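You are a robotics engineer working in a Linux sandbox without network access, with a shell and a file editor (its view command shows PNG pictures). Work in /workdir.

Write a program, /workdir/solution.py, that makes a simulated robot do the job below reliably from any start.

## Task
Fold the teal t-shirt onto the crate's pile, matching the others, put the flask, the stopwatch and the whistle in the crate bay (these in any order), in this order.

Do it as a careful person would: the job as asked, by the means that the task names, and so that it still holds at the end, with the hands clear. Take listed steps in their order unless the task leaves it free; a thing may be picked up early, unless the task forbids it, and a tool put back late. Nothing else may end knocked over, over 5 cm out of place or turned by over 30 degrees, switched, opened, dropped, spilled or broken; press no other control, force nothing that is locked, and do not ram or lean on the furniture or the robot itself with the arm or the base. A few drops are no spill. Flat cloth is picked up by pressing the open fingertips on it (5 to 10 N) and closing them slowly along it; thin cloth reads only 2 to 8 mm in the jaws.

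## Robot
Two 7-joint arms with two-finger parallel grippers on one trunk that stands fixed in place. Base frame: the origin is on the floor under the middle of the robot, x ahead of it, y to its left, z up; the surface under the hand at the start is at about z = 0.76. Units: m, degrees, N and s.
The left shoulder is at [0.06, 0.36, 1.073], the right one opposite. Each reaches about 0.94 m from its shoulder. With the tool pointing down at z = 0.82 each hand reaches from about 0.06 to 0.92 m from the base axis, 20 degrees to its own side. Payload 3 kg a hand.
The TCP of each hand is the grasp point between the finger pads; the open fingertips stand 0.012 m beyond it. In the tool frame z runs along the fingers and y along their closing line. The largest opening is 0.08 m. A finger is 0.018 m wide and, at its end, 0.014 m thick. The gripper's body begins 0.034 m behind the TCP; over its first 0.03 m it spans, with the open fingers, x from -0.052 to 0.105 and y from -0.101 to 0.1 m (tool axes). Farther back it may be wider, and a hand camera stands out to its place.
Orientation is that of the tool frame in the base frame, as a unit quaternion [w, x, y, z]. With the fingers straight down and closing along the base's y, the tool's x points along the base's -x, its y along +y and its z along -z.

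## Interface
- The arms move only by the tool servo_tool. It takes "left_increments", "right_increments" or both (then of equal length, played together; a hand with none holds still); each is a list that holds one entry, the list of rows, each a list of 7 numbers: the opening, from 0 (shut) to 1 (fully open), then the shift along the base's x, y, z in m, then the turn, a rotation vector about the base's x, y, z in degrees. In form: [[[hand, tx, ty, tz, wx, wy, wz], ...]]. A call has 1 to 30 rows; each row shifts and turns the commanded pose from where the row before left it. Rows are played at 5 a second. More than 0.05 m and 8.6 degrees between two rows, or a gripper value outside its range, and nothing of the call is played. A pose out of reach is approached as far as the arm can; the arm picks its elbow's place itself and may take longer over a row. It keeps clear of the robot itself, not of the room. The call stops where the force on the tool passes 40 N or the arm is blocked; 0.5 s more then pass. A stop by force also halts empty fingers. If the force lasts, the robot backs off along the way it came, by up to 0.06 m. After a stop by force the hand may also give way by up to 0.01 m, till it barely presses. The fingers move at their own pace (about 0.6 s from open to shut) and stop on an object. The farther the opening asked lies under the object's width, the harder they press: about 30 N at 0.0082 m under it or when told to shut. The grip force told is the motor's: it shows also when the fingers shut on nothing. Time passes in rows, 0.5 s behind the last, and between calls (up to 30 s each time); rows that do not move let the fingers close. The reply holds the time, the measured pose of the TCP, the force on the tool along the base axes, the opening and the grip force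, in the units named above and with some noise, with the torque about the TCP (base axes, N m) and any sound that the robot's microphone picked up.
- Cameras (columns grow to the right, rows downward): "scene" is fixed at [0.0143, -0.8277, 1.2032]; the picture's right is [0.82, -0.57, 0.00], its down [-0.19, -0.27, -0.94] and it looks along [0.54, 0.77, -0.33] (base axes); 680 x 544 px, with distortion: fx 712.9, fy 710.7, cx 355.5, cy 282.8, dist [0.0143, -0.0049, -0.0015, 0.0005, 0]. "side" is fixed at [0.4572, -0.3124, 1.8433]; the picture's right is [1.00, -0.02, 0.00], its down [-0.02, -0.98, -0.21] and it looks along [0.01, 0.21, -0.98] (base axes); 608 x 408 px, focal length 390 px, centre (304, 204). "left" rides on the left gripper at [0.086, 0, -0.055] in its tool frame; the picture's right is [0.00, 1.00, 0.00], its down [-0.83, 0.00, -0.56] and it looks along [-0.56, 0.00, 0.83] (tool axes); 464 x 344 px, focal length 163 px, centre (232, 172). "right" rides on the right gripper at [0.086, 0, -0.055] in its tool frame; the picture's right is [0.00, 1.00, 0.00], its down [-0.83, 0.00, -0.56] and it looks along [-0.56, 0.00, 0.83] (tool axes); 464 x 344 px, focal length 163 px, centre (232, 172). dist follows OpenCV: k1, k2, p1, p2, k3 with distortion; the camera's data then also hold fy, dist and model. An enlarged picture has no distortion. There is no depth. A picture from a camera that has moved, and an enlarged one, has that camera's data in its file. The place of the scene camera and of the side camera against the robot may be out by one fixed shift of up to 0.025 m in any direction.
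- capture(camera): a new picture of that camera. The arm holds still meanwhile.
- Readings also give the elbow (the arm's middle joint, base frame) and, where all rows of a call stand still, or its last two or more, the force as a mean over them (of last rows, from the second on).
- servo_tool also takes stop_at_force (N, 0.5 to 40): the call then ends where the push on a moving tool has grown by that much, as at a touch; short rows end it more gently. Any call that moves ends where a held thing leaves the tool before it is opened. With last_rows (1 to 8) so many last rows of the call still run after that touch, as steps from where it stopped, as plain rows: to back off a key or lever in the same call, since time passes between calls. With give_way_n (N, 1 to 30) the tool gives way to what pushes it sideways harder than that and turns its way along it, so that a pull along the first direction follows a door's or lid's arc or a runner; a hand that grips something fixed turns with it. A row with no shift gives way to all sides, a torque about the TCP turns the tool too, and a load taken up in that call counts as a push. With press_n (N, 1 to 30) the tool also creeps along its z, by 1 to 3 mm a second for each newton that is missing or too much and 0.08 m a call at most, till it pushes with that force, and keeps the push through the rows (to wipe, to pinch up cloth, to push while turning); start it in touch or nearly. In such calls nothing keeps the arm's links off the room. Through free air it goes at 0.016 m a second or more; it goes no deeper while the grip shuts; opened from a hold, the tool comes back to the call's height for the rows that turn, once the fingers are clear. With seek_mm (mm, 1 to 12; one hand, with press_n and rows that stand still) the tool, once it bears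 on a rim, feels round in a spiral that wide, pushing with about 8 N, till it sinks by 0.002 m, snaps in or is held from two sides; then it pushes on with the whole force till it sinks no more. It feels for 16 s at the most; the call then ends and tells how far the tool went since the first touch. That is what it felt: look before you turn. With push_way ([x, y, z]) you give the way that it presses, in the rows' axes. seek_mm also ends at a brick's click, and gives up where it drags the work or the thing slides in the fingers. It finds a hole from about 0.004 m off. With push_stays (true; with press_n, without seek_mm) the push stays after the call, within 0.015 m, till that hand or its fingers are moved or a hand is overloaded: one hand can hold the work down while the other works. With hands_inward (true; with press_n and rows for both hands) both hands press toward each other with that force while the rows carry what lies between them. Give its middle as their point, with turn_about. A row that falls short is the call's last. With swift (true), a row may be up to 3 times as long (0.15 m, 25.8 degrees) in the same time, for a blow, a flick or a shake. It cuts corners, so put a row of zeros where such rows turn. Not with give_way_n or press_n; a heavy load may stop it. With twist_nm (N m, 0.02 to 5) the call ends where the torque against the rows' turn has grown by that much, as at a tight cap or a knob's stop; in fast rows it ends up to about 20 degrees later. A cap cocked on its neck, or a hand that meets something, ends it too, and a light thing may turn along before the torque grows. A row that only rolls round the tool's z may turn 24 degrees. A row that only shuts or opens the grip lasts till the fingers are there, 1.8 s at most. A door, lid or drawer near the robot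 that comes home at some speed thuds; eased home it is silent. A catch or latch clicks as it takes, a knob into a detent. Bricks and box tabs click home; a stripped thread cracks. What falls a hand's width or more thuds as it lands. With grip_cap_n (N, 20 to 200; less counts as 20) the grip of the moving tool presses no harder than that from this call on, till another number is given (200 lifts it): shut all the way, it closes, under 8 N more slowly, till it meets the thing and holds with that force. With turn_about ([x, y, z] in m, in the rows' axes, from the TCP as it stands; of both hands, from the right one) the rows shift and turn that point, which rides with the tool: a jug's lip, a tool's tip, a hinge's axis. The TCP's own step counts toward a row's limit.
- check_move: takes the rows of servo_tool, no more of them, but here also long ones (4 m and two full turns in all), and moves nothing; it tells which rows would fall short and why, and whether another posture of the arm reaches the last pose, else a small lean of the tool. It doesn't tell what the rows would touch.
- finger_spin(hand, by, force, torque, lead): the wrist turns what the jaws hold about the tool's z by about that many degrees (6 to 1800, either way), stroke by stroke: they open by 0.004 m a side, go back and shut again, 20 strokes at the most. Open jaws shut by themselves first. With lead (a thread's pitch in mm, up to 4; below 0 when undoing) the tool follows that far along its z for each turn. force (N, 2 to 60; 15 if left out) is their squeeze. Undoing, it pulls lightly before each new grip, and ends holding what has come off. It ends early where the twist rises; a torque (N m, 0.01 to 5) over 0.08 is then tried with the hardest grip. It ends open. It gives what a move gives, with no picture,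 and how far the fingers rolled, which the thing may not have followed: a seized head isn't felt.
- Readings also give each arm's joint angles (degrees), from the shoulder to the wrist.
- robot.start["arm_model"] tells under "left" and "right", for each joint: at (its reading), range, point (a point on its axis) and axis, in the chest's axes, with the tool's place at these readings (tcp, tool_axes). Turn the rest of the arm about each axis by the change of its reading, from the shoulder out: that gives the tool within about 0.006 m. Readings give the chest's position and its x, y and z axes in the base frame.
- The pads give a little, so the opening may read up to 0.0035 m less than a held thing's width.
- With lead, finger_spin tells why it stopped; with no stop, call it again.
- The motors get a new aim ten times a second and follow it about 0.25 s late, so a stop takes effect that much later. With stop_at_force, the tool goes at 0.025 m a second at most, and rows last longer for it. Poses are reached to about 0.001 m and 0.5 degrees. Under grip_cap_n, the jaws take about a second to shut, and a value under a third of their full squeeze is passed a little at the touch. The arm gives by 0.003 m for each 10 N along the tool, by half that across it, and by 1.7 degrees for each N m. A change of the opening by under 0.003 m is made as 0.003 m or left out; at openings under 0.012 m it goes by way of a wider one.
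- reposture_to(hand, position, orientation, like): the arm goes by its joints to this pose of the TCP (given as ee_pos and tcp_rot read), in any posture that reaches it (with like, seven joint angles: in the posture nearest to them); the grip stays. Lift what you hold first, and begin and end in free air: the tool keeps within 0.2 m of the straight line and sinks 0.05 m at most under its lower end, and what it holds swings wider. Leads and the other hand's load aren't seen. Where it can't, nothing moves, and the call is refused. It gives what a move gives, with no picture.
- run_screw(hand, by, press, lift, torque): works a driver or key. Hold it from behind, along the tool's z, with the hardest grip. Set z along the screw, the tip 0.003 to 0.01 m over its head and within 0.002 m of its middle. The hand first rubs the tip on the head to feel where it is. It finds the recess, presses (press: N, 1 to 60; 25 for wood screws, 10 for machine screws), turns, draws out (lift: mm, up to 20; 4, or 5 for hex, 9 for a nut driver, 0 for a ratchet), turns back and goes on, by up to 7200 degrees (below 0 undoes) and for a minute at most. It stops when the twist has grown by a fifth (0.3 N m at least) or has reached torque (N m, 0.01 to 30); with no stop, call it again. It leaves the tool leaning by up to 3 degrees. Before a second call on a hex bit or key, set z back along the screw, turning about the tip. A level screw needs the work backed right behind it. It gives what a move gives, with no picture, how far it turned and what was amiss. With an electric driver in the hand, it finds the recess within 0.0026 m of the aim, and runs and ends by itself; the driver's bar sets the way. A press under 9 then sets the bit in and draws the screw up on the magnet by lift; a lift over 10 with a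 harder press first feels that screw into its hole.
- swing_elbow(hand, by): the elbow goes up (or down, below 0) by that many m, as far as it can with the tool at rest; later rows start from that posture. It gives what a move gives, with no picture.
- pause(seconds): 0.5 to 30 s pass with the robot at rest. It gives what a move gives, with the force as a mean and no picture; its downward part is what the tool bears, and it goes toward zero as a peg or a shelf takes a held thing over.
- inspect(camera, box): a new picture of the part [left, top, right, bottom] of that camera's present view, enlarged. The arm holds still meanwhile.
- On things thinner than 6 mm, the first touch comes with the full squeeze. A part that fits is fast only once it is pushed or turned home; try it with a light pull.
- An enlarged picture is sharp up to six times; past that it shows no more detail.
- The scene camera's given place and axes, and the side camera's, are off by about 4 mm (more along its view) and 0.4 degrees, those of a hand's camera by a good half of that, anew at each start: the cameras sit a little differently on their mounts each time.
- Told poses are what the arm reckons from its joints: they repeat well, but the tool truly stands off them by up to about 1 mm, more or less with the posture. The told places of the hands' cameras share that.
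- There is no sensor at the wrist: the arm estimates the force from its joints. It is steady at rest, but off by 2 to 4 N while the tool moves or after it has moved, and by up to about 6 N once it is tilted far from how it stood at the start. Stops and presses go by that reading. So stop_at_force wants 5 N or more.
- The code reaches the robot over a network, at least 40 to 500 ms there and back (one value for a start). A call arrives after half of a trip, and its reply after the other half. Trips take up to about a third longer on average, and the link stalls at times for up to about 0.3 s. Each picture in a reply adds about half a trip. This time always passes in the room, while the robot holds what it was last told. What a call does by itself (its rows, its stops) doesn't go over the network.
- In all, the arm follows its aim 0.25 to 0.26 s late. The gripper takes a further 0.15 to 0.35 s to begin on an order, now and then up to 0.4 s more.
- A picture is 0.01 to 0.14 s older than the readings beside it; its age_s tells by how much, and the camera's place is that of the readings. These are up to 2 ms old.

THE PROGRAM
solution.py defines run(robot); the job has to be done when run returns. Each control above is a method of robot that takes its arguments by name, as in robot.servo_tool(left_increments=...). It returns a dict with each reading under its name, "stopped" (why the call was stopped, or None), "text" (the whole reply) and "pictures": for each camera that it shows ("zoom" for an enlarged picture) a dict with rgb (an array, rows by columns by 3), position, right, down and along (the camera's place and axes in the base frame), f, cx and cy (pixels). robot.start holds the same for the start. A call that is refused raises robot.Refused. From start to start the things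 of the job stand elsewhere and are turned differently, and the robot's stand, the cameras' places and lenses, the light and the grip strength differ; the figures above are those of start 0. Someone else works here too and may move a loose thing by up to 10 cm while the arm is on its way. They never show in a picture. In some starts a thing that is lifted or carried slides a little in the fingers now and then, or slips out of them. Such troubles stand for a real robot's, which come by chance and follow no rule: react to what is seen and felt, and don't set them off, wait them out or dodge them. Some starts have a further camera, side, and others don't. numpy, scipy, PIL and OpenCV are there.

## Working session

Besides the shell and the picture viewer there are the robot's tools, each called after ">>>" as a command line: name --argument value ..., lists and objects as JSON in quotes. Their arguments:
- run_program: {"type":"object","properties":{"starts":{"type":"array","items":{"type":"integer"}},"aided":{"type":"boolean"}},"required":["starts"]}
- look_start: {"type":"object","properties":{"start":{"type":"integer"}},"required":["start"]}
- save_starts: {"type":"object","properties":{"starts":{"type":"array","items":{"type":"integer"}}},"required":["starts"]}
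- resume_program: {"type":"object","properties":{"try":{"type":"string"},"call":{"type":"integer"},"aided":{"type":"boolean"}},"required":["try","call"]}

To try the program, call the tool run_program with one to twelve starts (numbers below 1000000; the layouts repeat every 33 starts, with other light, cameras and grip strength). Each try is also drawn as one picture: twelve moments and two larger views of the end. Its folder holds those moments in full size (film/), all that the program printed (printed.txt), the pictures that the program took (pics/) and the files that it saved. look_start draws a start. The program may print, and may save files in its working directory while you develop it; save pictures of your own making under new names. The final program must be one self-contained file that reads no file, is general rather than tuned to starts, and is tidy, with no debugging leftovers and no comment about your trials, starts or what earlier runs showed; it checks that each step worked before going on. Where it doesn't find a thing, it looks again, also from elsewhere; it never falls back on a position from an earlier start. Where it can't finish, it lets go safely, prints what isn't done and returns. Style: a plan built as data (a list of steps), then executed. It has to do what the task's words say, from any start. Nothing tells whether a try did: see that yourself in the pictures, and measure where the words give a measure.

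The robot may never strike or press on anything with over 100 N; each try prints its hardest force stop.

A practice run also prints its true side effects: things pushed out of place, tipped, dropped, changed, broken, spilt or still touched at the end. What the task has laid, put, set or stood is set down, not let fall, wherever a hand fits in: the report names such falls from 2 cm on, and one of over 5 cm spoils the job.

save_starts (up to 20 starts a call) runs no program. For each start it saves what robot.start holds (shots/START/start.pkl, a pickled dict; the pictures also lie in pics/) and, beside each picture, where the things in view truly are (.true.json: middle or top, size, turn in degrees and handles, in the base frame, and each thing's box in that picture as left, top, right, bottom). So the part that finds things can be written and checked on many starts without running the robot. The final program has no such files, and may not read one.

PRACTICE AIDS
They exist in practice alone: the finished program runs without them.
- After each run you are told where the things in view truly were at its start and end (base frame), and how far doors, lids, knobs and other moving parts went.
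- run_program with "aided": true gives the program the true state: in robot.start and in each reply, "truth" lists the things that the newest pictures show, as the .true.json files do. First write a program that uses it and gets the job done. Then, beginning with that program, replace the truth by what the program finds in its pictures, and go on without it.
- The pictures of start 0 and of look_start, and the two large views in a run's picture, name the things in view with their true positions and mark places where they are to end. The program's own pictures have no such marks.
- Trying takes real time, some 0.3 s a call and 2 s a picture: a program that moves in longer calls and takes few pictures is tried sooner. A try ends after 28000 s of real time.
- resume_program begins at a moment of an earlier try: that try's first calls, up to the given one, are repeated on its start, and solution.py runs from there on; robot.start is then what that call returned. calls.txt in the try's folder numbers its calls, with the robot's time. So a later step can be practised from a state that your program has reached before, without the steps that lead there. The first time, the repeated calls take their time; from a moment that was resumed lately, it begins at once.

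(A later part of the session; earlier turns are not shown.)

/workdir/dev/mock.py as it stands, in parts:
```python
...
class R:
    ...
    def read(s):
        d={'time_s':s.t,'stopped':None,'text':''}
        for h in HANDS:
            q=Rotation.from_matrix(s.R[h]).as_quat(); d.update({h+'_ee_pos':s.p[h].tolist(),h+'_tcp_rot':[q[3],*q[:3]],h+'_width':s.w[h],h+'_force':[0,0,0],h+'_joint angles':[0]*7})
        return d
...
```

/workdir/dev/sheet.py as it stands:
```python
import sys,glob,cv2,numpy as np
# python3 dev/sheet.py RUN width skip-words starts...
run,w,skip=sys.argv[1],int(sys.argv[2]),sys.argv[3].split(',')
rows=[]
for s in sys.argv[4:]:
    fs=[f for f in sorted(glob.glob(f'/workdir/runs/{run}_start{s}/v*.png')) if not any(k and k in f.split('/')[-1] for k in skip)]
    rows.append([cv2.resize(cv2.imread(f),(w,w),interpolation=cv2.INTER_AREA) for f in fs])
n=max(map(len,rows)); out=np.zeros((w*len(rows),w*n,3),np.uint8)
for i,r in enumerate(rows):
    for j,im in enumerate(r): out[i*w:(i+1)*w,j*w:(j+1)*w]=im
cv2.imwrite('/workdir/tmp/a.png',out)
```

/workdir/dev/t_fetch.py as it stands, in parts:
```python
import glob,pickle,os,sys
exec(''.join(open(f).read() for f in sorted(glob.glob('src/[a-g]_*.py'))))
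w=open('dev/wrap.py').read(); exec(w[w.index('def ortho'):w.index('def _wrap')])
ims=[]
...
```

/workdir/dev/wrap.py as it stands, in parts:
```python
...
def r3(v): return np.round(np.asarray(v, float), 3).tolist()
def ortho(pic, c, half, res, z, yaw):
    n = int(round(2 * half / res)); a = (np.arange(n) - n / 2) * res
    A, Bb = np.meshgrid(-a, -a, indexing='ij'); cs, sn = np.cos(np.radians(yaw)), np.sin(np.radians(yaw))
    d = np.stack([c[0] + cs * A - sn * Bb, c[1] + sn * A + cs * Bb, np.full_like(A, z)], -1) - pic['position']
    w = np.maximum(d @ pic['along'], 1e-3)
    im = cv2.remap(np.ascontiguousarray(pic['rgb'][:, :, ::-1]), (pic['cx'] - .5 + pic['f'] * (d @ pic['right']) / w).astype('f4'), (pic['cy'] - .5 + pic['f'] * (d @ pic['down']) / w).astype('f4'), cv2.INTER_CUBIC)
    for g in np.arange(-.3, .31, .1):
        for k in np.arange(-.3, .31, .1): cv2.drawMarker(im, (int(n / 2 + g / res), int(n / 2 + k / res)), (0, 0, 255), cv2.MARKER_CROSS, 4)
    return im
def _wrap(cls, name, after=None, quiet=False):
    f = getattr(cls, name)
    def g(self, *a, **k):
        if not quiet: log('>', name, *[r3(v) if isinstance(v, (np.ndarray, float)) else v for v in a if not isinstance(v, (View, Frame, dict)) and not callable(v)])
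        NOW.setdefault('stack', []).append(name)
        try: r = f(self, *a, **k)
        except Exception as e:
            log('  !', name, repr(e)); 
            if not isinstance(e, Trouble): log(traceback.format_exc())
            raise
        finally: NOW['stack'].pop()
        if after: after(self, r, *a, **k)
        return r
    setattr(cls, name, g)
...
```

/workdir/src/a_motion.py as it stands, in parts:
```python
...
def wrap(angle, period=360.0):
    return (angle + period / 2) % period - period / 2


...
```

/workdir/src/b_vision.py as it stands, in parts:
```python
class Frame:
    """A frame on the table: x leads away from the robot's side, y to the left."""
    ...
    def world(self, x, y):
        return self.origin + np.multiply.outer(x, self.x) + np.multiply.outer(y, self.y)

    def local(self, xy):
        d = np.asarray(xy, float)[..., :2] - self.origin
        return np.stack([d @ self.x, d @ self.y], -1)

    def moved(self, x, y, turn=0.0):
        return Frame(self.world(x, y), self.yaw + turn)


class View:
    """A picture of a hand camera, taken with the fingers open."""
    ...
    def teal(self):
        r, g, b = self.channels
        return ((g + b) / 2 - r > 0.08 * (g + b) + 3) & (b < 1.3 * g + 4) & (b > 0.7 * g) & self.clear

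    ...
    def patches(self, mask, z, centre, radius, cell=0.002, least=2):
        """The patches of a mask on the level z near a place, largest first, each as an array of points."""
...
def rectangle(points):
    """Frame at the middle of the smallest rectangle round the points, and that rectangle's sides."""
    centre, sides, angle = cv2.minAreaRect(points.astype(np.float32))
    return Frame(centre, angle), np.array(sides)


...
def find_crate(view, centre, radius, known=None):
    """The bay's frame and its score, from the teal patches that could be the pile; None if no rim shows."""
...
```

>>> run_program --starts '[19,10,4,27,29,0]'

```text
start 19: the program ran to its end; ended at 486 s after 180 calls; force stops 2, the hardest at 40 N; side effects: none; picture: runs/020_start19/film.png
truly, at the start (base frame, m): teal t-shirt middle [0.66, -0.413, 0.79], its own corners (two of the hem, then the upper outer ends) [[0.584, -0.389, 0.762], [0.647, -0.441, 0.765], [0.643, -0.498, 0.761], [0.61, -0.321, 0.761]], the middle of its top edge [0.758, -0.443, 0.769], 18% lying open; flask middle [0.625, 0.343, 0.836], turned -98.0 degrees; crate bay top [0.736, 0.26, 0.768], turned -90.0 degrees; stopwatch middle [0.626, 0.253, 0.778], turned -90.0 degrees; whistle middle [0.623, 0.163, 0.778], turned -78.0 degrees; gear board middle [0.625, 0.25, 0.764], turned -90.0 degrees
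truly, at the end (base frame, m): teal t-shirt middle [0.925, 0.269, 0.822], its own corners (two of the hem, then the upper outer ends) [[1.062, 0.35, 0.806], [0.995, 0.246, 0.819], [0.941, 0.176, 0.82], [0.948, 0.324, 0.827]], the middle of its top edge [1.037, 0.295, 0.831], 31% lying open; flask middle [0.741, 0.359, 0.835], turned -143.0 degrees; crate bay top [0.744, 0.259, 0.768], turned -89.0 degrees; stopwatch middle [0.751, 0.224, 0.777], turned -127.0 degrees; whistle middle [0.76, 0.173, 0.777], turned -162.0 degrees; gear board middle [0.625, 0.25, 0.764], turned -90.0 degrees; squad crate middle [0.888, 0.261, 0.787], turned -89.0 degrees; folded teal t-shirt middle [0.94, 0.266, 0.799], turned -89.0 degrees; folded teal t-shirt middle [0.938, 0.263, 0.778], turned -90.0 degrees
truly, parts that move: table box right latch turns from 0 (shut) to 150 (open) degrees: 148 at the start, 148 to 148 on the way, 148 at the end; kitchen scale tare button slides from 0 (shut) to 2 (open) mm: -0 at the start, -0 to -0 on the way, -0 at the end; dial turns from 0 (shut) to 355 (open) degrees: 0 at the start, 0 to 0 on the way, 0 at the end; table box carry handle turns from 0 (shut) to 92 (open) degrees: -0 at the start, -0 to -0 on the way, -0 at the end

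start 10: the program ran to its end; ended at 477 s after 183 calls; force stops 0; side effects: none; picture: runs/020_start10/film.png
truly, at the start (base frame, m): teal t-shirt middle [0.628, -0.461, 0.79], its own corners (two of the hem, then the upper outer ends) [[0.549, -0.45, 0.762], [0.62, -0.491, 0.765], [0.626, -0.548, 0.761], [0.563, -0.379, 0.761]], the middle of its top edge [0.729, -0.475, 0.769], 18% lying open; flask middle [0.561, 0.271, 0.836], turned -97.0 degrees; crate bay top [0.687, 0.22, 0.768], turned -90.0 degrees; stopwatch middle [0.564, 0.182, 0.778], turned -89.0 degrees; whistle middle [0.562, 0.092, 0.778], turned -77.0 degrees; gear board middle [0.563, 0.179, 0.764], turned -89.0 degrees; squad crate middle [0.831, 0.221, 0.787], turned -90.0 degrees; folded teal t-shirt middle [0.883, 0.225, 0.799], turned -89.0 degrees; folded teal t-shirt middle [0.881, 0.222, 0.778], turned -90.0 degrees; table box right latch middle [0.66, 0.645, 0.879], turned to 148.0 degrees (shut 0.0, open 150.0)
truly, at the end (base frame, m): teal t-shirt middle [0.871, 0.219, 0.822], its own corners (two of the hem, then the upper outer ends) [[0.973, 0.222, 0.824], [0.974, 0.215, 0.827], [0.878, 0.169, 0.82], [0.849, 0.293, 0.818]], the middle of its top edge [0.984, 0.228, 0.821], 29% lying open; flask middle [0.693, 0.319, 0.835], turned -51.0 degrees; crate bay top [0.692, 0.219, 0.768], turned -90.0 degrees; stopwatch middle [0.698, 0.185, 0.777], turned -135.0 degrees; whistle middle [0.682, 0.127, 0.777], turned 21.0 degrees; squad crate middle [0.836, 0.218, 0.787], turned -90.0 degrees; gear board middle [0.564, 0.171, 0.764], turned -88.0 degrees; folded teal t-shirt middle [0.888, 0.223, 0.799], turned -90.0 degrees; folded teal t-shirt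 middle [0.886, 0.22, 0.778], turned -91.0 degrees
truly, parts that move: table box right latch turns from 0 (shut) to 150 (open) degrees: 148 at the start, 148 to 148 on the way, 148 at the end; kitchen scale tare button slides from 0 (shut) to 2 (open) mm: -0 at the start, -0 to -0 on the way, -0 at the end; dial turns from 0 (shut) to 355 (open) degrees: 0 at the start, 0 to 0 on the way, 0 at the end; table box carry handle turns from 0 (shut) to 92 (open) degrees: -0 at the start, -0 to -0 on the way, -0 at the end

start 4: the program ran to its end; ended at 458 s after 170 calls; force stops 1, the hardest at 40 N; side effects: none; picture: runs/020_start4/film.png
truly, at the start (base frame, m): teal t-shirt middle [0.535, -0.278, 0.79], its own corners (two of the hem, then the upper outer ends) [[0.457, -0.26, 0.762], [0.525, -0.307, 0.765], [0.526, -0.364, 0.761], [0.477, -0.191, 0.761]], the middle of its top edge [0.635, -0.299, 0.769], 18% lying open; flask middle [0.471, 0.414, 0.836], turned -98.0 degrees; crate bay top [0.586, 0.31, 0.768], turned -90.0 degrees; stopwatch middle [0.472, 0.324, 0.778], turned -90.0 degrees; whistle middle [0.468, 0.234, 0.778], turned -78.0 degrees; gear board middle [0.471, 0.321, 0.764], turned -90.0 degrees; squad crate middle [0.73, 0.31, 0.787], turned -90.0 degrees; table box right latch middle [0.567, 0.709, 0.879], turned to 148.0 degrees (shut 0.0, open 150.0); folded teal t-shirt middle [0.782, 0.314, 0.799], turned -89.0 degrees; folded teal t-shirt middle [0.78, 0.311, 0.778], turned -91.0 degrees
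truly, at the end (base frame, m): teal t-shirt middle [0.769, 0.31, 0.823], its own corners (two of the hem, then the upper outer ends) [[0.888, 0.343, 0.822], [0.855, 0.28, 0.822], [0.783, 0.246, 0.819], [0.75, 0.373, 0.823]], the middle of its top edge [0.885, 0.315, 0.825], 27% lying open; flask middle [0.589, 0.41, 0.835], turned -143.0 degrees; crate bay top [0.594, 0.31, 0.768], turned -90.0 degrees; stopwatch middle [0.596, 0.274, 0.777], turned -127.0 degrees; whistle middle [0.607, 0.224, 0.777], turned -165.0 degrees; gear board middle [0.471, 0.321, 0.764], turned -90.0 degrees; squad crate middle [0.738, 0.31, 0.787], turned -90.0 degrees; folded teal t-shirt middle [0.79, 0.315, 0.799], turned -89.0 degrees; folded teal t-shirt middle [0.788, 0.312, 0.778], turned -91.0 degrees
truly, parts that move: table box right latch turns from 0 (shut) to 150 (open) degrees: 148 at the start, 148 to 148 on the way, 148 at the end; dial turns from 0 (shut) to 355 (open) degrees: 0 at the start, 0 to 0 on the way, 0 at the end; table box carry handle turns from 0 (shut) to 92 (open) degrees: -0 at the start, -0 to -0 on the way, -0 at the end; kitchen scale tare button slides from 0 (shut) to 2 (open) mm: -0 at the start, -0 to -0 on the way, -0 at the end

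start 27: the program ran to its end; ended at 441 s after 171 calls; force stops 1, the hardest at 40 N; side effects: none; picture: runs/020_start27/film.png
truly, at the start (base frame, m): teal t-shirt middle [0.315, -0.65, 0.79], its own corners (two of the hem, then the upper outer ends) [[0.237, -0.631, 0.762], [0.304, -0.679, 0.765], [0.304, -0.736, 0.761], [0.259, -0.562, 0.761]], the middle of its top edge [0.415, -0.674, 0.769], 18% lying open; flask middle [0.261, 0.092, 0.836], turned -99.0 degrees; crate bay top [0.386, 0.01, 0.768], turned -90.0 degrees; stopwatch middle [0.261, 0.002, 0.778], turned -91.0 degrees; whistle middle [0.256, -0.087, 0.778], turned -79.0 degrees; folded teal t-shirt middle [0.582, 0.014, 0.799], turned -89.0 degrees; squad crate middle [0.53, 0.01, 0.787], turned -90.0 degrees; folded teal t-shirt middle [0.58, 0.011, 0.778], turned -91.0 degrees; gear board middle [0.26, -0.001, 0.764], turned -91.0 degrees; kitchen scale tare button middle [0.494, -0.865, 0.779], slid to -0.0 (shut 0.0, open 0.002); kitchen scale middle [0.58, -0.81, 0.769], turned -90.0 degrees
truly, at the end (base frame, m): teal t-shirt middle [0.563, 0.012, 0.823], its own corners (two of the hem, then the upper outer ends) [[0.69, 0.054, 0.813], [0.674, -0.045, 0.817], [0.61, -0.033, 0.818], [0.526, 0.091, 0.82]], the middle of its top edge [0.679, 0.016, 0.82], 28% lying open; flask middle [0.384, 0.107, 0.835], turned -144.0 degrees; crate bay top [0.386, 0.01, 0.768], turned -90.0 degrees; stopwatch middle [0.389, -0.027, 0.777], turned -116.0 degrees; whistle middle [0.375, -0.084, 0.777], turned 15.0 degrees; squad crate middle [0.53, 0.01, 0.787], turned -90.0 degrees; folded teal t-shirt middle [0.582, 0.014, 0.799], turned -89.0 degrees;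 gear board middle [0.26, -0.001, 0.764], turned -91.0 degrees; folded teal t-shirt middle [0.58, 0.011, 0.778], turned -91.0 degrees
truly, parts that move: kitchen scale tare button slides from 0 (shut) to 2 (open) mm: -0 at the start, -0 to -0 on the way, -0 at the end; table box right latch turns from 0 (shut) to 150 (open) degrees: 148 at the start, 148 to 148 on the way, 148 at the end; table box left latch turns from 0 (shut) to 150 (open) degrees: 148 at the start, 148 to 148 on the way, 148 at the end; dial turns from 0 (shut) to 355 (open) degrees: 0 at the start, 0 to 0 on the way, 0 at the end; table box carry handle turns from 0 (shut) to 92 (open) degrees: -0 at the start, -0 to -0 on the way, -0 at the end

start 29: the program ran to its end; ended at 423 s after 174 calls; force stops 0; side effects: js flask is still touched; picture: runs/020_start29/film.png
truly, at the start (base frame, m): teal t-shirt middle [0.375, -0.438, 0.79], its own corners (two of the hem, then the upper outer ends) [[0.299, -0.411, 0.762], [0.361, -0.466, 0.765], [0.356, -0.522, 0.761], [0.328, -0.344, 0.761]], the middle of its top edge [0.472, -0.471, 0.769], 18% lying open; flask middle [0.32, 0.311, 0.836], turned -98.0 degrees; crate bay top [0.436, 0.26, 0.768], turned -90.0 degrees; stopwatch middle [0.321, 0.221, 0.778], turned -90.0 degrees; whistle middle [0.317, 0.131, 0.778], turned -78.0 degrees; folded teal t-shirt middle [0.632, 0.264, 0.799], turned -89.0 degrees; squad crate middle [0.58, 0.26, 0.787], turned -90.0 degrees; folded teal t-shirt middle [0.63, 0.261, 0.778], turned -91.0 degrees; table box right latch middle [0.48, 0.652, 0.879], turned to 148.0 degrees (shut 0.0, open 150.0); gear board middle [0.32, 0.218, 0.764], turned -90.0 degrees
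truly, at the end (base frame, m): teal t-shirt middle [0.617, 0.271, 0.824], its own corners (two of the hem, then the upper outer ends) [[0.735, 0.284, 0.817], [0.723, 0.231, 0.822], [0.667, 0.232, 0.826], [0.587, 0.348, 0.825]], the middle of its top edge [0.734, 0.283, 0.826], 25% lying open; flask middle [0.222, 0.342, 0.769], turned -15.0 degrees; crate bay top [0.436, 0.26, 0.768], turned -90.0 degrees; stopwatch middle [0.321, 0.221, 0.778], turned -90.0 degrees; whistle middle [0.317, 0.132, 0.778], turned -78.0 degrees; gear board middle [0.32, 0.218, 0.764], turned -90.0 degrees; table box right latch middle [0.48, 0.652, 0.879], turned to 148.0 degrees (shut 0.0, open 150.0); squad crate middle [0.58, 0.26, 0.787], turned -90.0 degrees; folded teal t-shirt middle [0.633, 0.265, 0.799], turned -89.0 degrees; folded teal t-shirt middle [0.63, 0.261, 0.778], turned -91.0 degrees
truly, parts that move: table box right latch turns from 0 (shut) to 150 (open) degrees: 148 at the start, 148 to 148 on the way, 148 at the end; dial turns from 0 (shut) to 355 (open) degrees: 0 at the start, 0 to 0 on the way, 0 at the end; table box carry handle turns from 0 (shut) to 92 (open) degrees: -0 at the start, -0 to -0 on the way, -0 at the end; kitchen scale tare button slides from 0 (shut) to 2 (open) mm: -0 at the start, -0 to -0 on the way, -0 at the end
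failed put the flask in the bay

start 0: the program ran to its end; ended at 459 s after 181 calls; force stops 0; side effects: none; picture: runs/020_start0/film.png
truly, at the start (base frame, m): teal t-shirt middle [0.562, -0.477, 0.79], its own corners (two of the hem, then the upper outer ends) [[0.487, -0.447, 0.762], [0.548, -0.504, 0.765], [0.54, -0.56, 0.761], [0.518, -0.381, 0.761]], the middle of its top edge [0.658, -0.513, 0.769], 18% lying open; flask middle [0.511, 0.303, 0.836], turned -97.0 degrees; crate bay top [0.636, 0.21, 0.768], turned -90.0 degrees; stopwatch middle [0.513, 0.213, 0.778], turned -89.0 degrees; whistle middle [0.511, 0.123, 0.778], turned -77.0 degrees; gear board middle [0.512, 0.21, 0.764], turned -89.0 degrees; squad crate middle [0.78, 0.21, 0.787], turned -90.0 degrees; folded teal t-shirt middle [0.832, 0.214, 0.799], turned -89.0 degrees; folded teal t-shirt middle [0.83, 0.211, 0.778], turned -91.0 degrees; table box right latch middle [0.588, 0.619, 0.879], turned to 148.0 degrees (shut 0.0, open 150.0)
truly, at the end (base frame, m): teal t-shirt middle [0.822, 0.218, 0.824], its own corners (two of the hem, then the upper outer ends) [[0.914, 0.228, 0.822], [0.906, 0.201, 0.835], [0.868, 0.167, 0.825], [0.814, 0.308, 0.821]], the middle of its top edge [0.936, 0.242, 0.813], 26% lying open; flask middle [0.641, 0.308, 0.835], turned -142.0 degrees; crate bay top [0.645, 0.21, 0.768], turned -89.0 degrees; stopwatch middle [0.651, 0.175, 0.777], turned -126.0 degrees; whistle middle [0.639, 0.118, 0.777], turned 23.0 degrees; gear board middle [0.512, 0.21, 0.764], turned -89.0 degrees; squad crate middle [0.789, 0.213, 0.787], turned -89.0 degrees; folded teal t-shirt middle [0.842, 0.218, 0.799], turned -88.0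 degrees; folded teal t-shirt middle [0.839, 0.215, 0.778], turned -90.0 degrees
truly, parts that move: table box right latch turns from 0 (shut) to 150 (open) degrees: 148 at the start, 148 to 148 on the way, 148 at the end; dial turns from 0 (shut) to 355 (open) degrees: 0 at the start, 0 to 0 on the way, 0 at the end; table box carry handle turns from 0 (shut) to 92 (open) degrees: -0 at the start, -0 to -0 on the way, -0 at the end; kitchen scale tare button slides from 0 (shut) to 2 (open) mm: -0 at the start, -0 to -0 on the way, -0 at the end
```

```bash
cd /workdir; cp solution.py tmp/sol_020.py; python3 dev/sheet.py 020 250 survey,find_bay,search,take_sleeves,fetch,spread_front_up,push_piece,draw_crate 19 10 4 27 29 0
```

```text
(no output)
```

View /workdir/tmp/a.png

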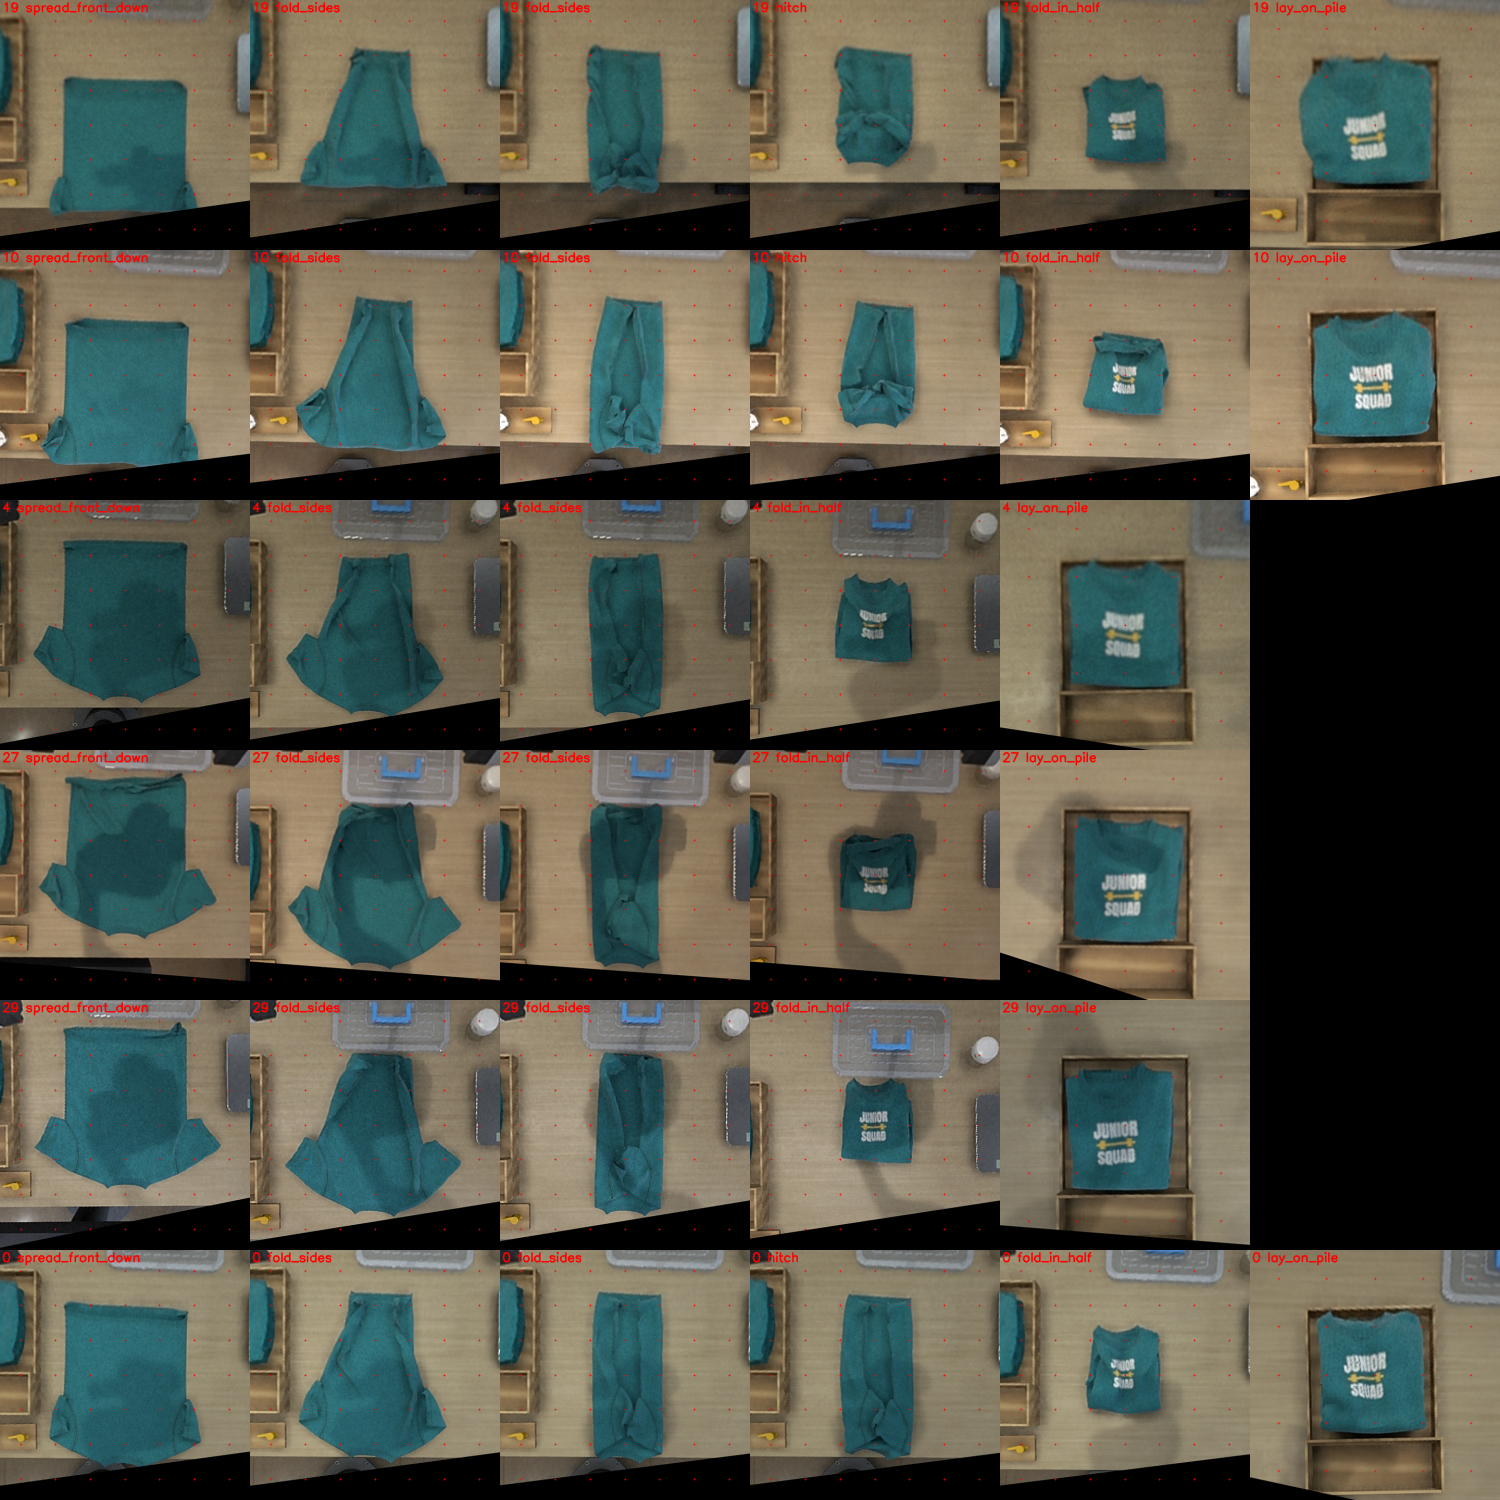

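```bash
cd /workdir && cat > dev/pile.py <<'E'
import glob,pickle,os,sys
exec(''.join(open(f).read() for f in sorted(glob.glob('src/[a-g]_*.py'))))
w=open('dev/wrap.py').read(); exec(w[w.index('def ortho'):w.index('def _wrap')])
ims=[]; Z=0.826; res=0.0008; H=0.17
for r in sorted(sum([glob.glob(f'runs/{a}*') for a in sys.argv[1:]],[])):
    fs=sorted(glob.glob(f'{r}/*_lay_on_pile.pkl')+glob.glob(f'{r}/*_see_pile.pkl'))
    if not fs: continue
    d=pickle.load(open(fs[-1],'rb')); v=View(d['pic']); b=Frame(*d['bay']); fit=find_crate(v,b.world(.196,0),.3,b); b=fit[0] if fit else b
    c=b.moved(.196,.004); P=c.local(v.patches(v.teal(),Z,c.origin,.22)[0]); lo,hi=np.percentile(P,[1,99],axis=0); mn,mx=P.min(0),P.max(0)
    print(r[5:],'x',(np.array([mn[0],lo[0],hi[0],mx[0]])*1000).round().astype(int),'y',(np.array([mn[1],lo[1],hi[1],mx[1]])*1000).round().astype(int),'size',(mx-mn).round(3),'fill %.2f'%(len(P)*4e-6/np.prod(mx-mn)))
    im=ortho(d['pic'],c.origin,H,res,Z,c.yaw); n=im.shape[0]/2
    for m,col in ((0,(0,255,255)),(.025,(0,0,255))): cv2.rectangle(im,(int(n-(.1075+m)/res),int(n-(.122+m)/res)),(int(n+(.1075+m)/res),int(n+(.122+m)/res)),col,1)
    cv2.putText(im,r[5:],(4,16),0,.6,(0,0,255),2); ims.append(im)
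k=3 if len(ims)<=6 else 4
while len(ims)%k: ims.append(ims[0]*0)
cv2.imwrite('tmp/a.png',np.vstack([np.hstack(ims[i:i+k]) for i in range(0,len(ims),k)]))
E
python3 dev/pile.py 020; grep -n "> stow flask" -A60 runs/020_start29/log.txt | cut -c1-210 | head -64
```

```text
020_start0 x [-135 -129   95  104] y [-103  -98   98  104] size [0.239 0.207] fill 0.91
020_start10 x [-130 -125  100  112] y [-126 -117  106  112] size [0.242 0.237] fill 0.89
020_start19 x [-136 -130  102  114] y [-114 -110  132  140] size [0.25  0.254] fill 0.88
020_start27 x [-130 -126  102  111] y [-112 -106   96  101] size [0.242 0.213] fill 0.92
020_start29 x [-129 -125  106  118] y [-101  -95  105  111] size [0.246 0.212] fill 0.90
020_start4 x [-136 -130  101  111] y [-112 -108  100  104] size [0.247 0.217] fill 0.92
120: 2845 266.2 > stow flask
121- 2845 266.2 > find_bay
122- 2848 270.7     4  l [0.532, 0.253, 1.14] w0.0796 f[1.4, -1.4, -0.8] j3 5
123- 2849 270.7 bay [0.436, 0.261] -0.5
124- 2849 270.7 > search flask
125- 2857 276.0     16  l [0.4, 0.46, 1.15] w0.0796 f[1.0, -2.3, 0.2] j3 -11 r [0.352, 0.26, 1.1] w0.0801 f[1.5, -0.1, -1.4] j3 52
126- 2863 276.0 untwist right [29.8, 40.0, 52.5, 69.9, -25.3, 89.5, 45.9] -> [68.6, 30.0, -7.1, 71.0, 7.5, 85.9, 29.3] dur 2.8 None
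127- 2865 276.0 spot flask ([0.323, 0.312], None)
128- 2866 276.0 > pick flask right [0.323, 0.312] None
129- 2869 282.7     3  r [0.323, 0.311, 0.977] w0.0801 f[1.3, -0.1, -0.2] j3 21
130- 2872 282.7 untwist right [53.0, 37.7, 21.1, 80.0, -14.3, 64.9, 31.7] -> [67.9, 36.0, 1.1, 80.2, -1.0, 63.9, 24.7] dur 1.7 None
131- 2874 282.7 spot flask ([0.323, 0.312], None)
132- 2877 287.9     6  r [0.323, 0.312, 0.877] w0.0801 f[1.3, -1.1, 0.4] j3 2
133- 2882 290.5     4  r [0.323, 0.312, 0.877] w0.0478 f[1.3, -0.6, 0.0] j3 2
134- 2887 292.3     4  r [0.324, 0.312, 0.967] w0.0478 f[0.9, -0.7, -2.4] j3 2
135- 2887 292.3 picked 0.877
136- 2887 292.3 > set_down flask right 0.877
137- 2892 294.0     7  r [0.362, 0.329, 0.967] w0.0478 f[1.0, 0.2, -3.2] j3 -1
138- 2892 294.0 STOPPED short of the goal {'left': [], 'right': [0.07, 0.002]} ['right hand out of reach, approached as far as the arm can: row 4 (row 4: the arm would meet the other arm; short by 0.019 m and 7
139- 2895 295.4     6  r [0.362, 0.33, 0.967] w0.0478 f[1.1, 1.1, -3.0] j3 -1
140- 2895 295.4 STOPPED short of the goal {'left': [], 'right': [0.048, 0.002]} ['right hand out of reach, approached as far as the arm can: row 2 (row 2: the arm would meet the other arm; short by 0.016 m and 
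141- 2902 298.9     28 stopped in row 13 (right hand): the force on the tool changed by as much as was asked; the commanded pose now lies on the row's line, as far along as the tool got r [0.363, 0.331, 0.923] 
142- 2905 300.2     6  r [0.368, 0.332, 0.936] w0.0478 f[0.0, 0.5, -3.6] j3 -1
143- 2905 300.2 STOPPED short of the goal {'left': [], 'right': [0.05, 0.001]} ['right hand out of reach, approached as far as the arm can: row 2 (row 2: the arm would meet the other arm; short by 0.01 m and 4.
144- 2909 302.3     21 stopped in row 6 (right hand): the force on the tool changed by as much as was asked; the commanded pose now lies on the row's line, as far along as the tool got r [0.368, 0.332, 0.923] w
145- 2913 303.6     5  r [0.369, 0.333, 0.936] w0.0478 f[0.6, -1.5, -3.0] j3 -1
146- 2913 303.6 STOPPED short of the goal {'left': [], 'right': [0.047, 0.002]} ['right hand out of reach, approached as far as the arm can: row 2 (row 2: the arm would meet the other arm; short by 0.016 m and 
147- 2917 305.7     20 stopped in row 6 (right hand): the force on the tool changed by as much as was asked; the commanded pose now lies on the row's line, as far along as the tool got r [0.369, 0.333, 0.923] w
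148- 2920 307.0     5  r [0.369, 0.332, 0.935] w0.0478 f[0.1, 1.4, -2.3] j3 -1
149- 2920 307.0 STOPPED short of the goal {'left': [], 'right': [0.046, 0.002]} ['right hand out of reach, approached as far as the arm can: row 2 (row 2: the arm would meet the other arm; short by 0.02 m and 7
150- 2926 309.0     20 stopped in row 5 (right hand): the force on the tool changed by as much as was asked; the commanded pose now lies on the row's line, as far along as the tool got r [0.369, 0.332, 0.923] w
151- 2929 310.3     5  r [0.369, 0.332, 0.936] w0.0478 f[0.6, -1.2, -4.3] j3 -1
152- 2929 310.3 STOPPED short of the goal {'left': [], 'right': [0.047, 0.0]} ['right hand out of reach, approached as far as the arm can: row 2 (row 2: the arm would meet the other arm; short by 0.017 m and 7.
153- 2934 312.4     21 stopped in row 6 (right hand): the force on the tool changed by as much as was asked; the commanded pose now lies on the row's line, as far along as the tool got r [0.369, 0.333, 0.923] w
154- 2939 314.8     4  r [0.369, 0.333, 0.923] w0.0558 f[1.5, 0.1, -0.2] j3 -1
155- 2942 316.1     4  r [0.369, 0.333, 0.939] w0.0558 f[1.3, -0.3, -1.0] j3 -1
156- 2942 316.1 STOPPED short of the goal {'left': [], 'right': [0.042, 0.04]} ['right hand out of reach, approached as far as the arm can: row 2 (row 2: the arm would meet the other arm; short by 0.017 m and 0
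157- 2942 316.1 > find_bay
158- 2944 317.3     19  l [0.4, 0.46, 1.151] w0.0796 f[0.2, -1.8, -2.8] j3 -11 r [0.369, 0.333, 0.94] w0.0558 f[0.7, -0.4, -1.2] j3 -1
159- 2944 317.3 STOPPED short of the goal {'left': [0.171], 'right': [0.043, 0.313]} ['right hand out of reach, approached as far as the arm can: row 1 (row 1: the arm would meet the other arm; short by 0.031 m
160- 2949 319.4     19  l [0.4, 0.46, 1.15] w0.0796 f[0.5, -1.9, -2.6] j3 -11 r [0.369, 0.333, 0.94] w0.0558 f[0.8, -0.2, -1.2] j3 -1
161- 2949 319.4 STOPPED short of the goal {'left': [0.07], 'right': [0.042, 0.313]} ['right hand out of reach, approached as far as the arm can: row 1 (row 1: the arm would meet the other arm; short by 0.03 m a
162- 2954 322.0     4  l [0.4, 0.46, 1.15] w0.0796 f[0.2, -1.8, -2.4] j3 -11 r [0.369, 0.333, 0.939] w0.0619 f[0.7, -0.3, -1.2] j3 -1
163- 2954 322.0 STOPPED short of the goal {'left': [0.323], 'right': [0.023]} ['right hand out of reach, approached as far as the arm can: row 1 (row 1: the arm would meet the other arm; short by 0.045 m and 3.
164- 2955 322.0 bay [0.436, 0.261] -0.5
165- 2955 322.0 > search flask
166- 2959 324.5     4  r [0.352, 0.259, 1.1] w0.0797 f[0.7, 0.0, -1.8] j3 7
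167- 2962 324.5 spot flask ([0.205, 0.336], None)
168- 2963 324.5 > pick flask right [0.205, 0.336] None
169- 2966 327.2     5  r [0.338, 0.266, 1.09] w0.0797 f[1.0, -1.3, -1.6] j3 6
170- 2966 327.2 STOPPED short of the goal {'left': [], 'right': [0.079]} ['right hand out of reach, approached as far as the arm can: row 1 (row 1: the arm would meet the other arm; short by 0.023 m and 4.0 deg
171- 2969 327.2 spot flask ([0.202, 0.336], None)
172- 2972 329.6     12  r [0.339, 0.266, 1.089] w0.0797 f[0.8, -0.5, -1.7] j3 6
173- 2972 329.6 STOPPED short of the goal {'left': [], 'right': [0.086, 0.089]} ['right hand out of reach, approached as far as the arm can: row 1 (row 1: the arm would meet the other arm; short by 0.025 m and 
174- 2972 329.6 picked None
175- 2975 331.4     4  r [0.339, 0.266, 1.089] w0.0797 f[0.8, -0.4, -1.8] j3 6
176- 2978 332.5     4  r [0.339, 0.266, 1.094] w0.0797 f[0.4, -1.5, -0.5] j3 6
177- 2978 332.5 STOPPED short of the goal {'left': [], 'right': [0.032, 0.028]} ['right hand out of reach, approached as far as the arm can: row 1 (row 1: the arm would meet the other arm; short by 0.013 m and 
178- 2978 332.5 > find_bay
179- 2986 337.6     17  l [0.533, 0.253, 1.14] w0.0796 f[0.6, -0.7, -1.0] j3 4 r [0.401, -0.499, 1.15] w0.0797 f[1.4, 0.2, -0.3] j3 -35
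180- 2992 337.6 untwist right [23.0, -44.1, -34.9, 139.1, -24.0, 80.2, 0.4] -> [-29.7, -35.2, 6.2, 140.4, 3.4, 74.3, -25.8] dur 3.4 None
```

View /workdir/tmp/a.png

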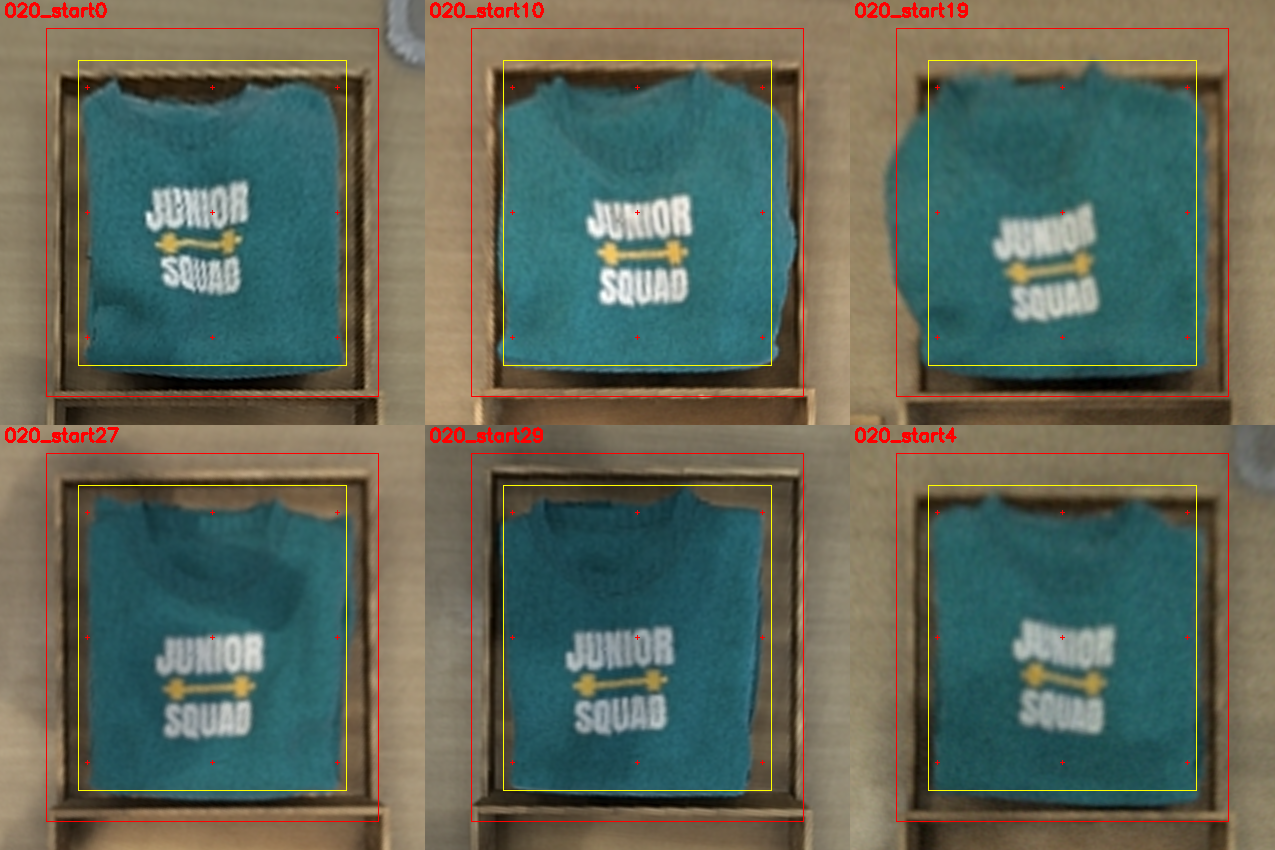

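```bash
cd /workdir && cat > dev/big.py <<'E'
import glob,pickle,os,sys
exec(''.join(open(f).read() for f in sorted(glob.glob('src/[a-g]_*.py'))))
w=open('dev/wrap.py').read(); exec(w[w.index('def ortho'):w.index('def _wrap')])
rows=[]; tags=sys.argv[1].split(',')
for r in sys.argv[2:]:
    ims=[]
    for f in sorted(glob.glob(f'runs/{r}/*.pkl')):
        if not any(t in f.split('/')[-1] for t in tags): continue
        d=pickle.load(open(f,'rb')); e=Frame(*d['edge']); im=ortho(d['pic'],d['xy'],.26,.0013,.768,e.yaw)
        cv2.putText(im,r+' '+f.split('/')[-1][:-4],(4,16),0,.5,(0,0,255),2); ims.append(im)
    rows.append(ims)
n=max(map(len,rows)); cv2.imwrite('tmp/a.png',np.vstack([np.hstack(r+[r[0]*0]*(n-len(r))) for r in rows]))
E
python3 dev/big.py fold_,hitch,tuck 020_start19 020_start10 015_start1; for s in 19 10; do sed -n '/> fold_sides/,/> draw_crate/p' runs/020_start$s/log.txt | grep -E "SEEN|> fold_over|PINCH" | cut -c1-170; done; grep -h -B1 "passes 40\|40 N" runs/020_start*/log.txt | cut -c1-200 | head; grep -h STOPPED runs/020_start{19,4,27,0,10}/log.txt | cut -c1-260
```

```text
 1345  93.1 > fold_over (np.float64(0.3060000000000005), np.float64(-0.25599999999999945)) (np.float64(0.3060000000000005), np.float64(-0.36799999999999977))
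 1451 114.1 PINCH right w0.0031 z0.7768 lean[38. -0.] yaw180
 1512 119.0 > fold_over (np.float64(0.3060000000000005), np.float64(-0.5839999999999997)) (np.float64(0.3060000000000005), np.float64(-0.4719999999999994))
 1565 133.4 PINCH right w0.0000 z0.7742 lean[2. 0.] yaw0
 1625 138.7 PINCH right w0.0034 z0.7741 lean[2. 0.] yaw0
 1697 146.1 SEEN x [-0.004, 0.376] y [-0.216, -0.612] sides [[-212, -612], [-246, -562], [-294, -536], [-324, -520], [-356, -518]] print 0 
 1697 146.1 > fold_over (np.float64(0.028000000000000524), np.float64(-0.21999999999999903)) (0.027, np.float64(-0.42400000000000015))
 1759 155.2 PINCH right w0.0034 z0.7767 lean[0. 0.] yaw0
 1819 160.2 > fold_over (np.float64(0.028000000000000524), np.float64(-0.6039999999999994)) (0.027, np.float64(-0.4319999999999998))
 1880 168.8 PINCH right w0.0034 z0.7761 lean[0. 0.] yaw0
 2075 185.8 SEEN x [-0.004, 0.382] y [-0.314, -0.526] sides [[-318, -512], [-316, -524], [-312, -526], [-320, -524], [-316, -516]] print 0 
 2224 201.7 PINCH left w0.0075 z0.7783 lean[ -0. -12.] yaw-90 right w0.0068 z0.7776 lean[ 0. 12.] yaw90
 2331 212.6 PINCH left w0.0039 z0.7780 lean[ -0. -12.] yaw-90 right w0.0073 z0.7768 lean[ 0. 12.] yaw90
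 2504 222.4 SEEN x [0.054, 0.38] y [-0.312, -0.526] sides [[-324, -505], [-314, -524], [-318, -528], [-324, -524], [-310, -520]] print 0 
 2672 238.0 PINCH left w0.0026 z0.7764 lean[ -0. -12.] yaw-90 right w0.0070 z0.7768 lean[ 0. 12.] yaw90
 2752 244.5 PINCH right w0.0031 z0.7771 lean[ 0. 12.] yaw90
 2891 259.7 SEEN x [0.081, 0.315] y [-0.31, -0.532] sides [[-312, -534], [-316, -530], [-316, -528], [-314, -528], [-308, -522]] print 985 [0.183, -0.414]
 1336  98.5 > fold_over (np.float64(0.3320000000000005), np.float64(-0.22999999999999948)) (np.float64(0.3320000000000005), np.float64(-0.33999999999999986))
 1376 107.7 PINCH right w0.0032 z0.7767 lean[22.  0.] yaw0
 1431 112.6 > fold_over (np.float64(0.3320000000000005), np.float64(-0.5576559999999998)) (np.float64(0.3320000000000005), np.float64(-0.4443439999999995))
 1529 125.4 PINCH right w0.0000 z0.7746 lean[0. 0.] yaw0
 1598 132.5 PINCH right w0.0035 z0.7744 lean[0. 0.] yaw0
 1652 139.6 SEEN x [-0.004, 0.404] y [-0.179, -0.589] sides [[-197, -595], [-186, -554], [-273, -507], [-309, -497], [-329, -493]] print 0 
 1652 139.6 > fold_over (np.float64(0.05400000000000055), np.float64(-0.19299999999999912)) (np.float64(0.036000000000000545), np.float64(-0.39700000000000024))
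 1711 149.2 PINCH right w0.0024 z0.7812 lean[0. 0.] yaw0
 1770 154.3 > fold_over (np.float64(0.05400000000000055), np.float64(-0.5789999999999995)) (np.float64(0.036000000000000545), np.float64(-0.40299999999999986))
 1826 162.9 PINCH right w0.0035 z0.7768 lean[0. 0.] yaw0
 1903 171.3 SEEN x [-0.004, 0.406] y [-0.295, -0.501] sides [[-295, -495], [-295, -503], [-297, -501], [-309, -501], [-328, -493]] print 0 
 1993 183.7 PINCH left w0.0024 z0.7775 lean[ -0. -12.] yaw-90 right w0.0073 z0.7788 lean[ 0. 12.] yaw90
 2083 189.6 PINCH right w0.0070 z0.7785 lean[ 0. 12.] yaw90
 2172 199.4 SEEN x [0.05, 0.392] y [-0.295, -0.505] sides [[-303, -495], [-297, -505], [-301, -505], [-315, -501], [-332, -499]] print 0 
 2327 219.9 PINCH left w0.0024 z0.7783 lean[ -0. -12.] yaw-90 right w0.0000 z0.7766 lean[ 0. 12.] yaw90
 2595 230.2 PINCH right w0.0028 z0.7758 lean[ 0. 12.] yaw90
 2722 244.3 SEEN x [0.119, 0.341] y [-0.283, -0.511] sides [[-280, -499], [-289, -499], [-297, -513], [-305, -509], [-309, -499]] print 831 [0.216, -0.39]
 3086 309.4     16  l [0.657, -0.174, 0.96] w0.0491 f[0.3, -0.2, -0.1] j3 7 r [0.641, -0.476, 0.96] w0.0512 f[1.4, 1.0, 0.4] j3 4
 3099 311.3     5 stopped in row 5 (left hand): the force on the tool passed its limit at 40 N (the readings are from after the stop); the commanded pose is now the measured one l [0.656, -0.233, 0.80
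 3099 311.3 STOPPED stopped in row 5 (left hand): the force on the tool passed its limit at 40 N (the readings are from after the stop); the commanded pose is now the measured one {'left': [0.011, 0.0
--
 3356 330.8 PINCH left w0.0000 z0.8057 lean[  0. -24.] yaw-90 right w0.0078 z0.7802 lean[ 0. 12.] yaw90
 3375 332.6     4 stopped in row 4 (left hand): the force on the tool passed its limit at 40 N (the readings are from after the stop); the commanded pose is now the measured one l [0.666, -0.234, 0.80
 3375 332.6 STOPPED stopped in row 4 (left hand): the force on the tool passed its limit at 40 N (the readings are from after the stop); the commanded pose is now the measured one {'left': [0.002, -0.
--
 1816 169.7 untwist right [-1.9, -21.8, 26.9, 157.6, 14.3, 43.3, 12.5] -> [21.2, -19.8, 2.3, 158.0, 1.1, 42.0, 22.5] dur 1.7 None
 1824 173.5     5 stopped in row 5 (right hand): the force on the tool passed its limit at 40 N (the readings are from after the stop); the commanded pose is now the measured one r [0.404, -0.211, 0.7
 3099 311.3 STOPPED stopped in row 5 (left hand): the force on the tool passed its limit at 40 N (the readings are from after the stop); the commanded pose is now the measured one {'left': [0.011, 0.002], 'right': [0.21, 0.203]} ['stops so far: 1, the hardest 
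 3375 332.6 STOPPED stopped in row 4 (left hand): the force on the tool passed its limit at 40 N (the readings are from after the stop); the commanded pose is now the measured one {'left': [0.002, -0.001], 'right': []} ['stops so far: 2, the hardest at 40 N', 
 1824 173.5 STOPPED stopped in row 5 (right hand): the force on the tool passed its limit at 40 N (the readings are from after the stop); the commanded pose is now the measured one {'left': [], 'right': [0.425, 0.413]} ['stops so far: 1, the hardest at 40 N', 
 2325 233.1 STOPPED short of the goal {'left': [0.125, 0.12, 0.089, 0.051, 0.005, 0.001], 'right': [0.489, 0.471, 0.471, 0.396, 0.283, 0.231]} ["left hand out of reach, approached as far as the arm can: row 2 (row 2: the arm would meet the robot's body; short 
 2357 236.4 STOPPED short of the goal {'left': [0.12, 0.089, 0.051, 0.005, 0.001], 'right': [0.471, 0.471, 0.396, 0.283, 0.231]} ['left hand out of reach, approached as far as the arm can: row 4 (row 4: the arm would meet the other arm; short by 0.026 m and 0.
```

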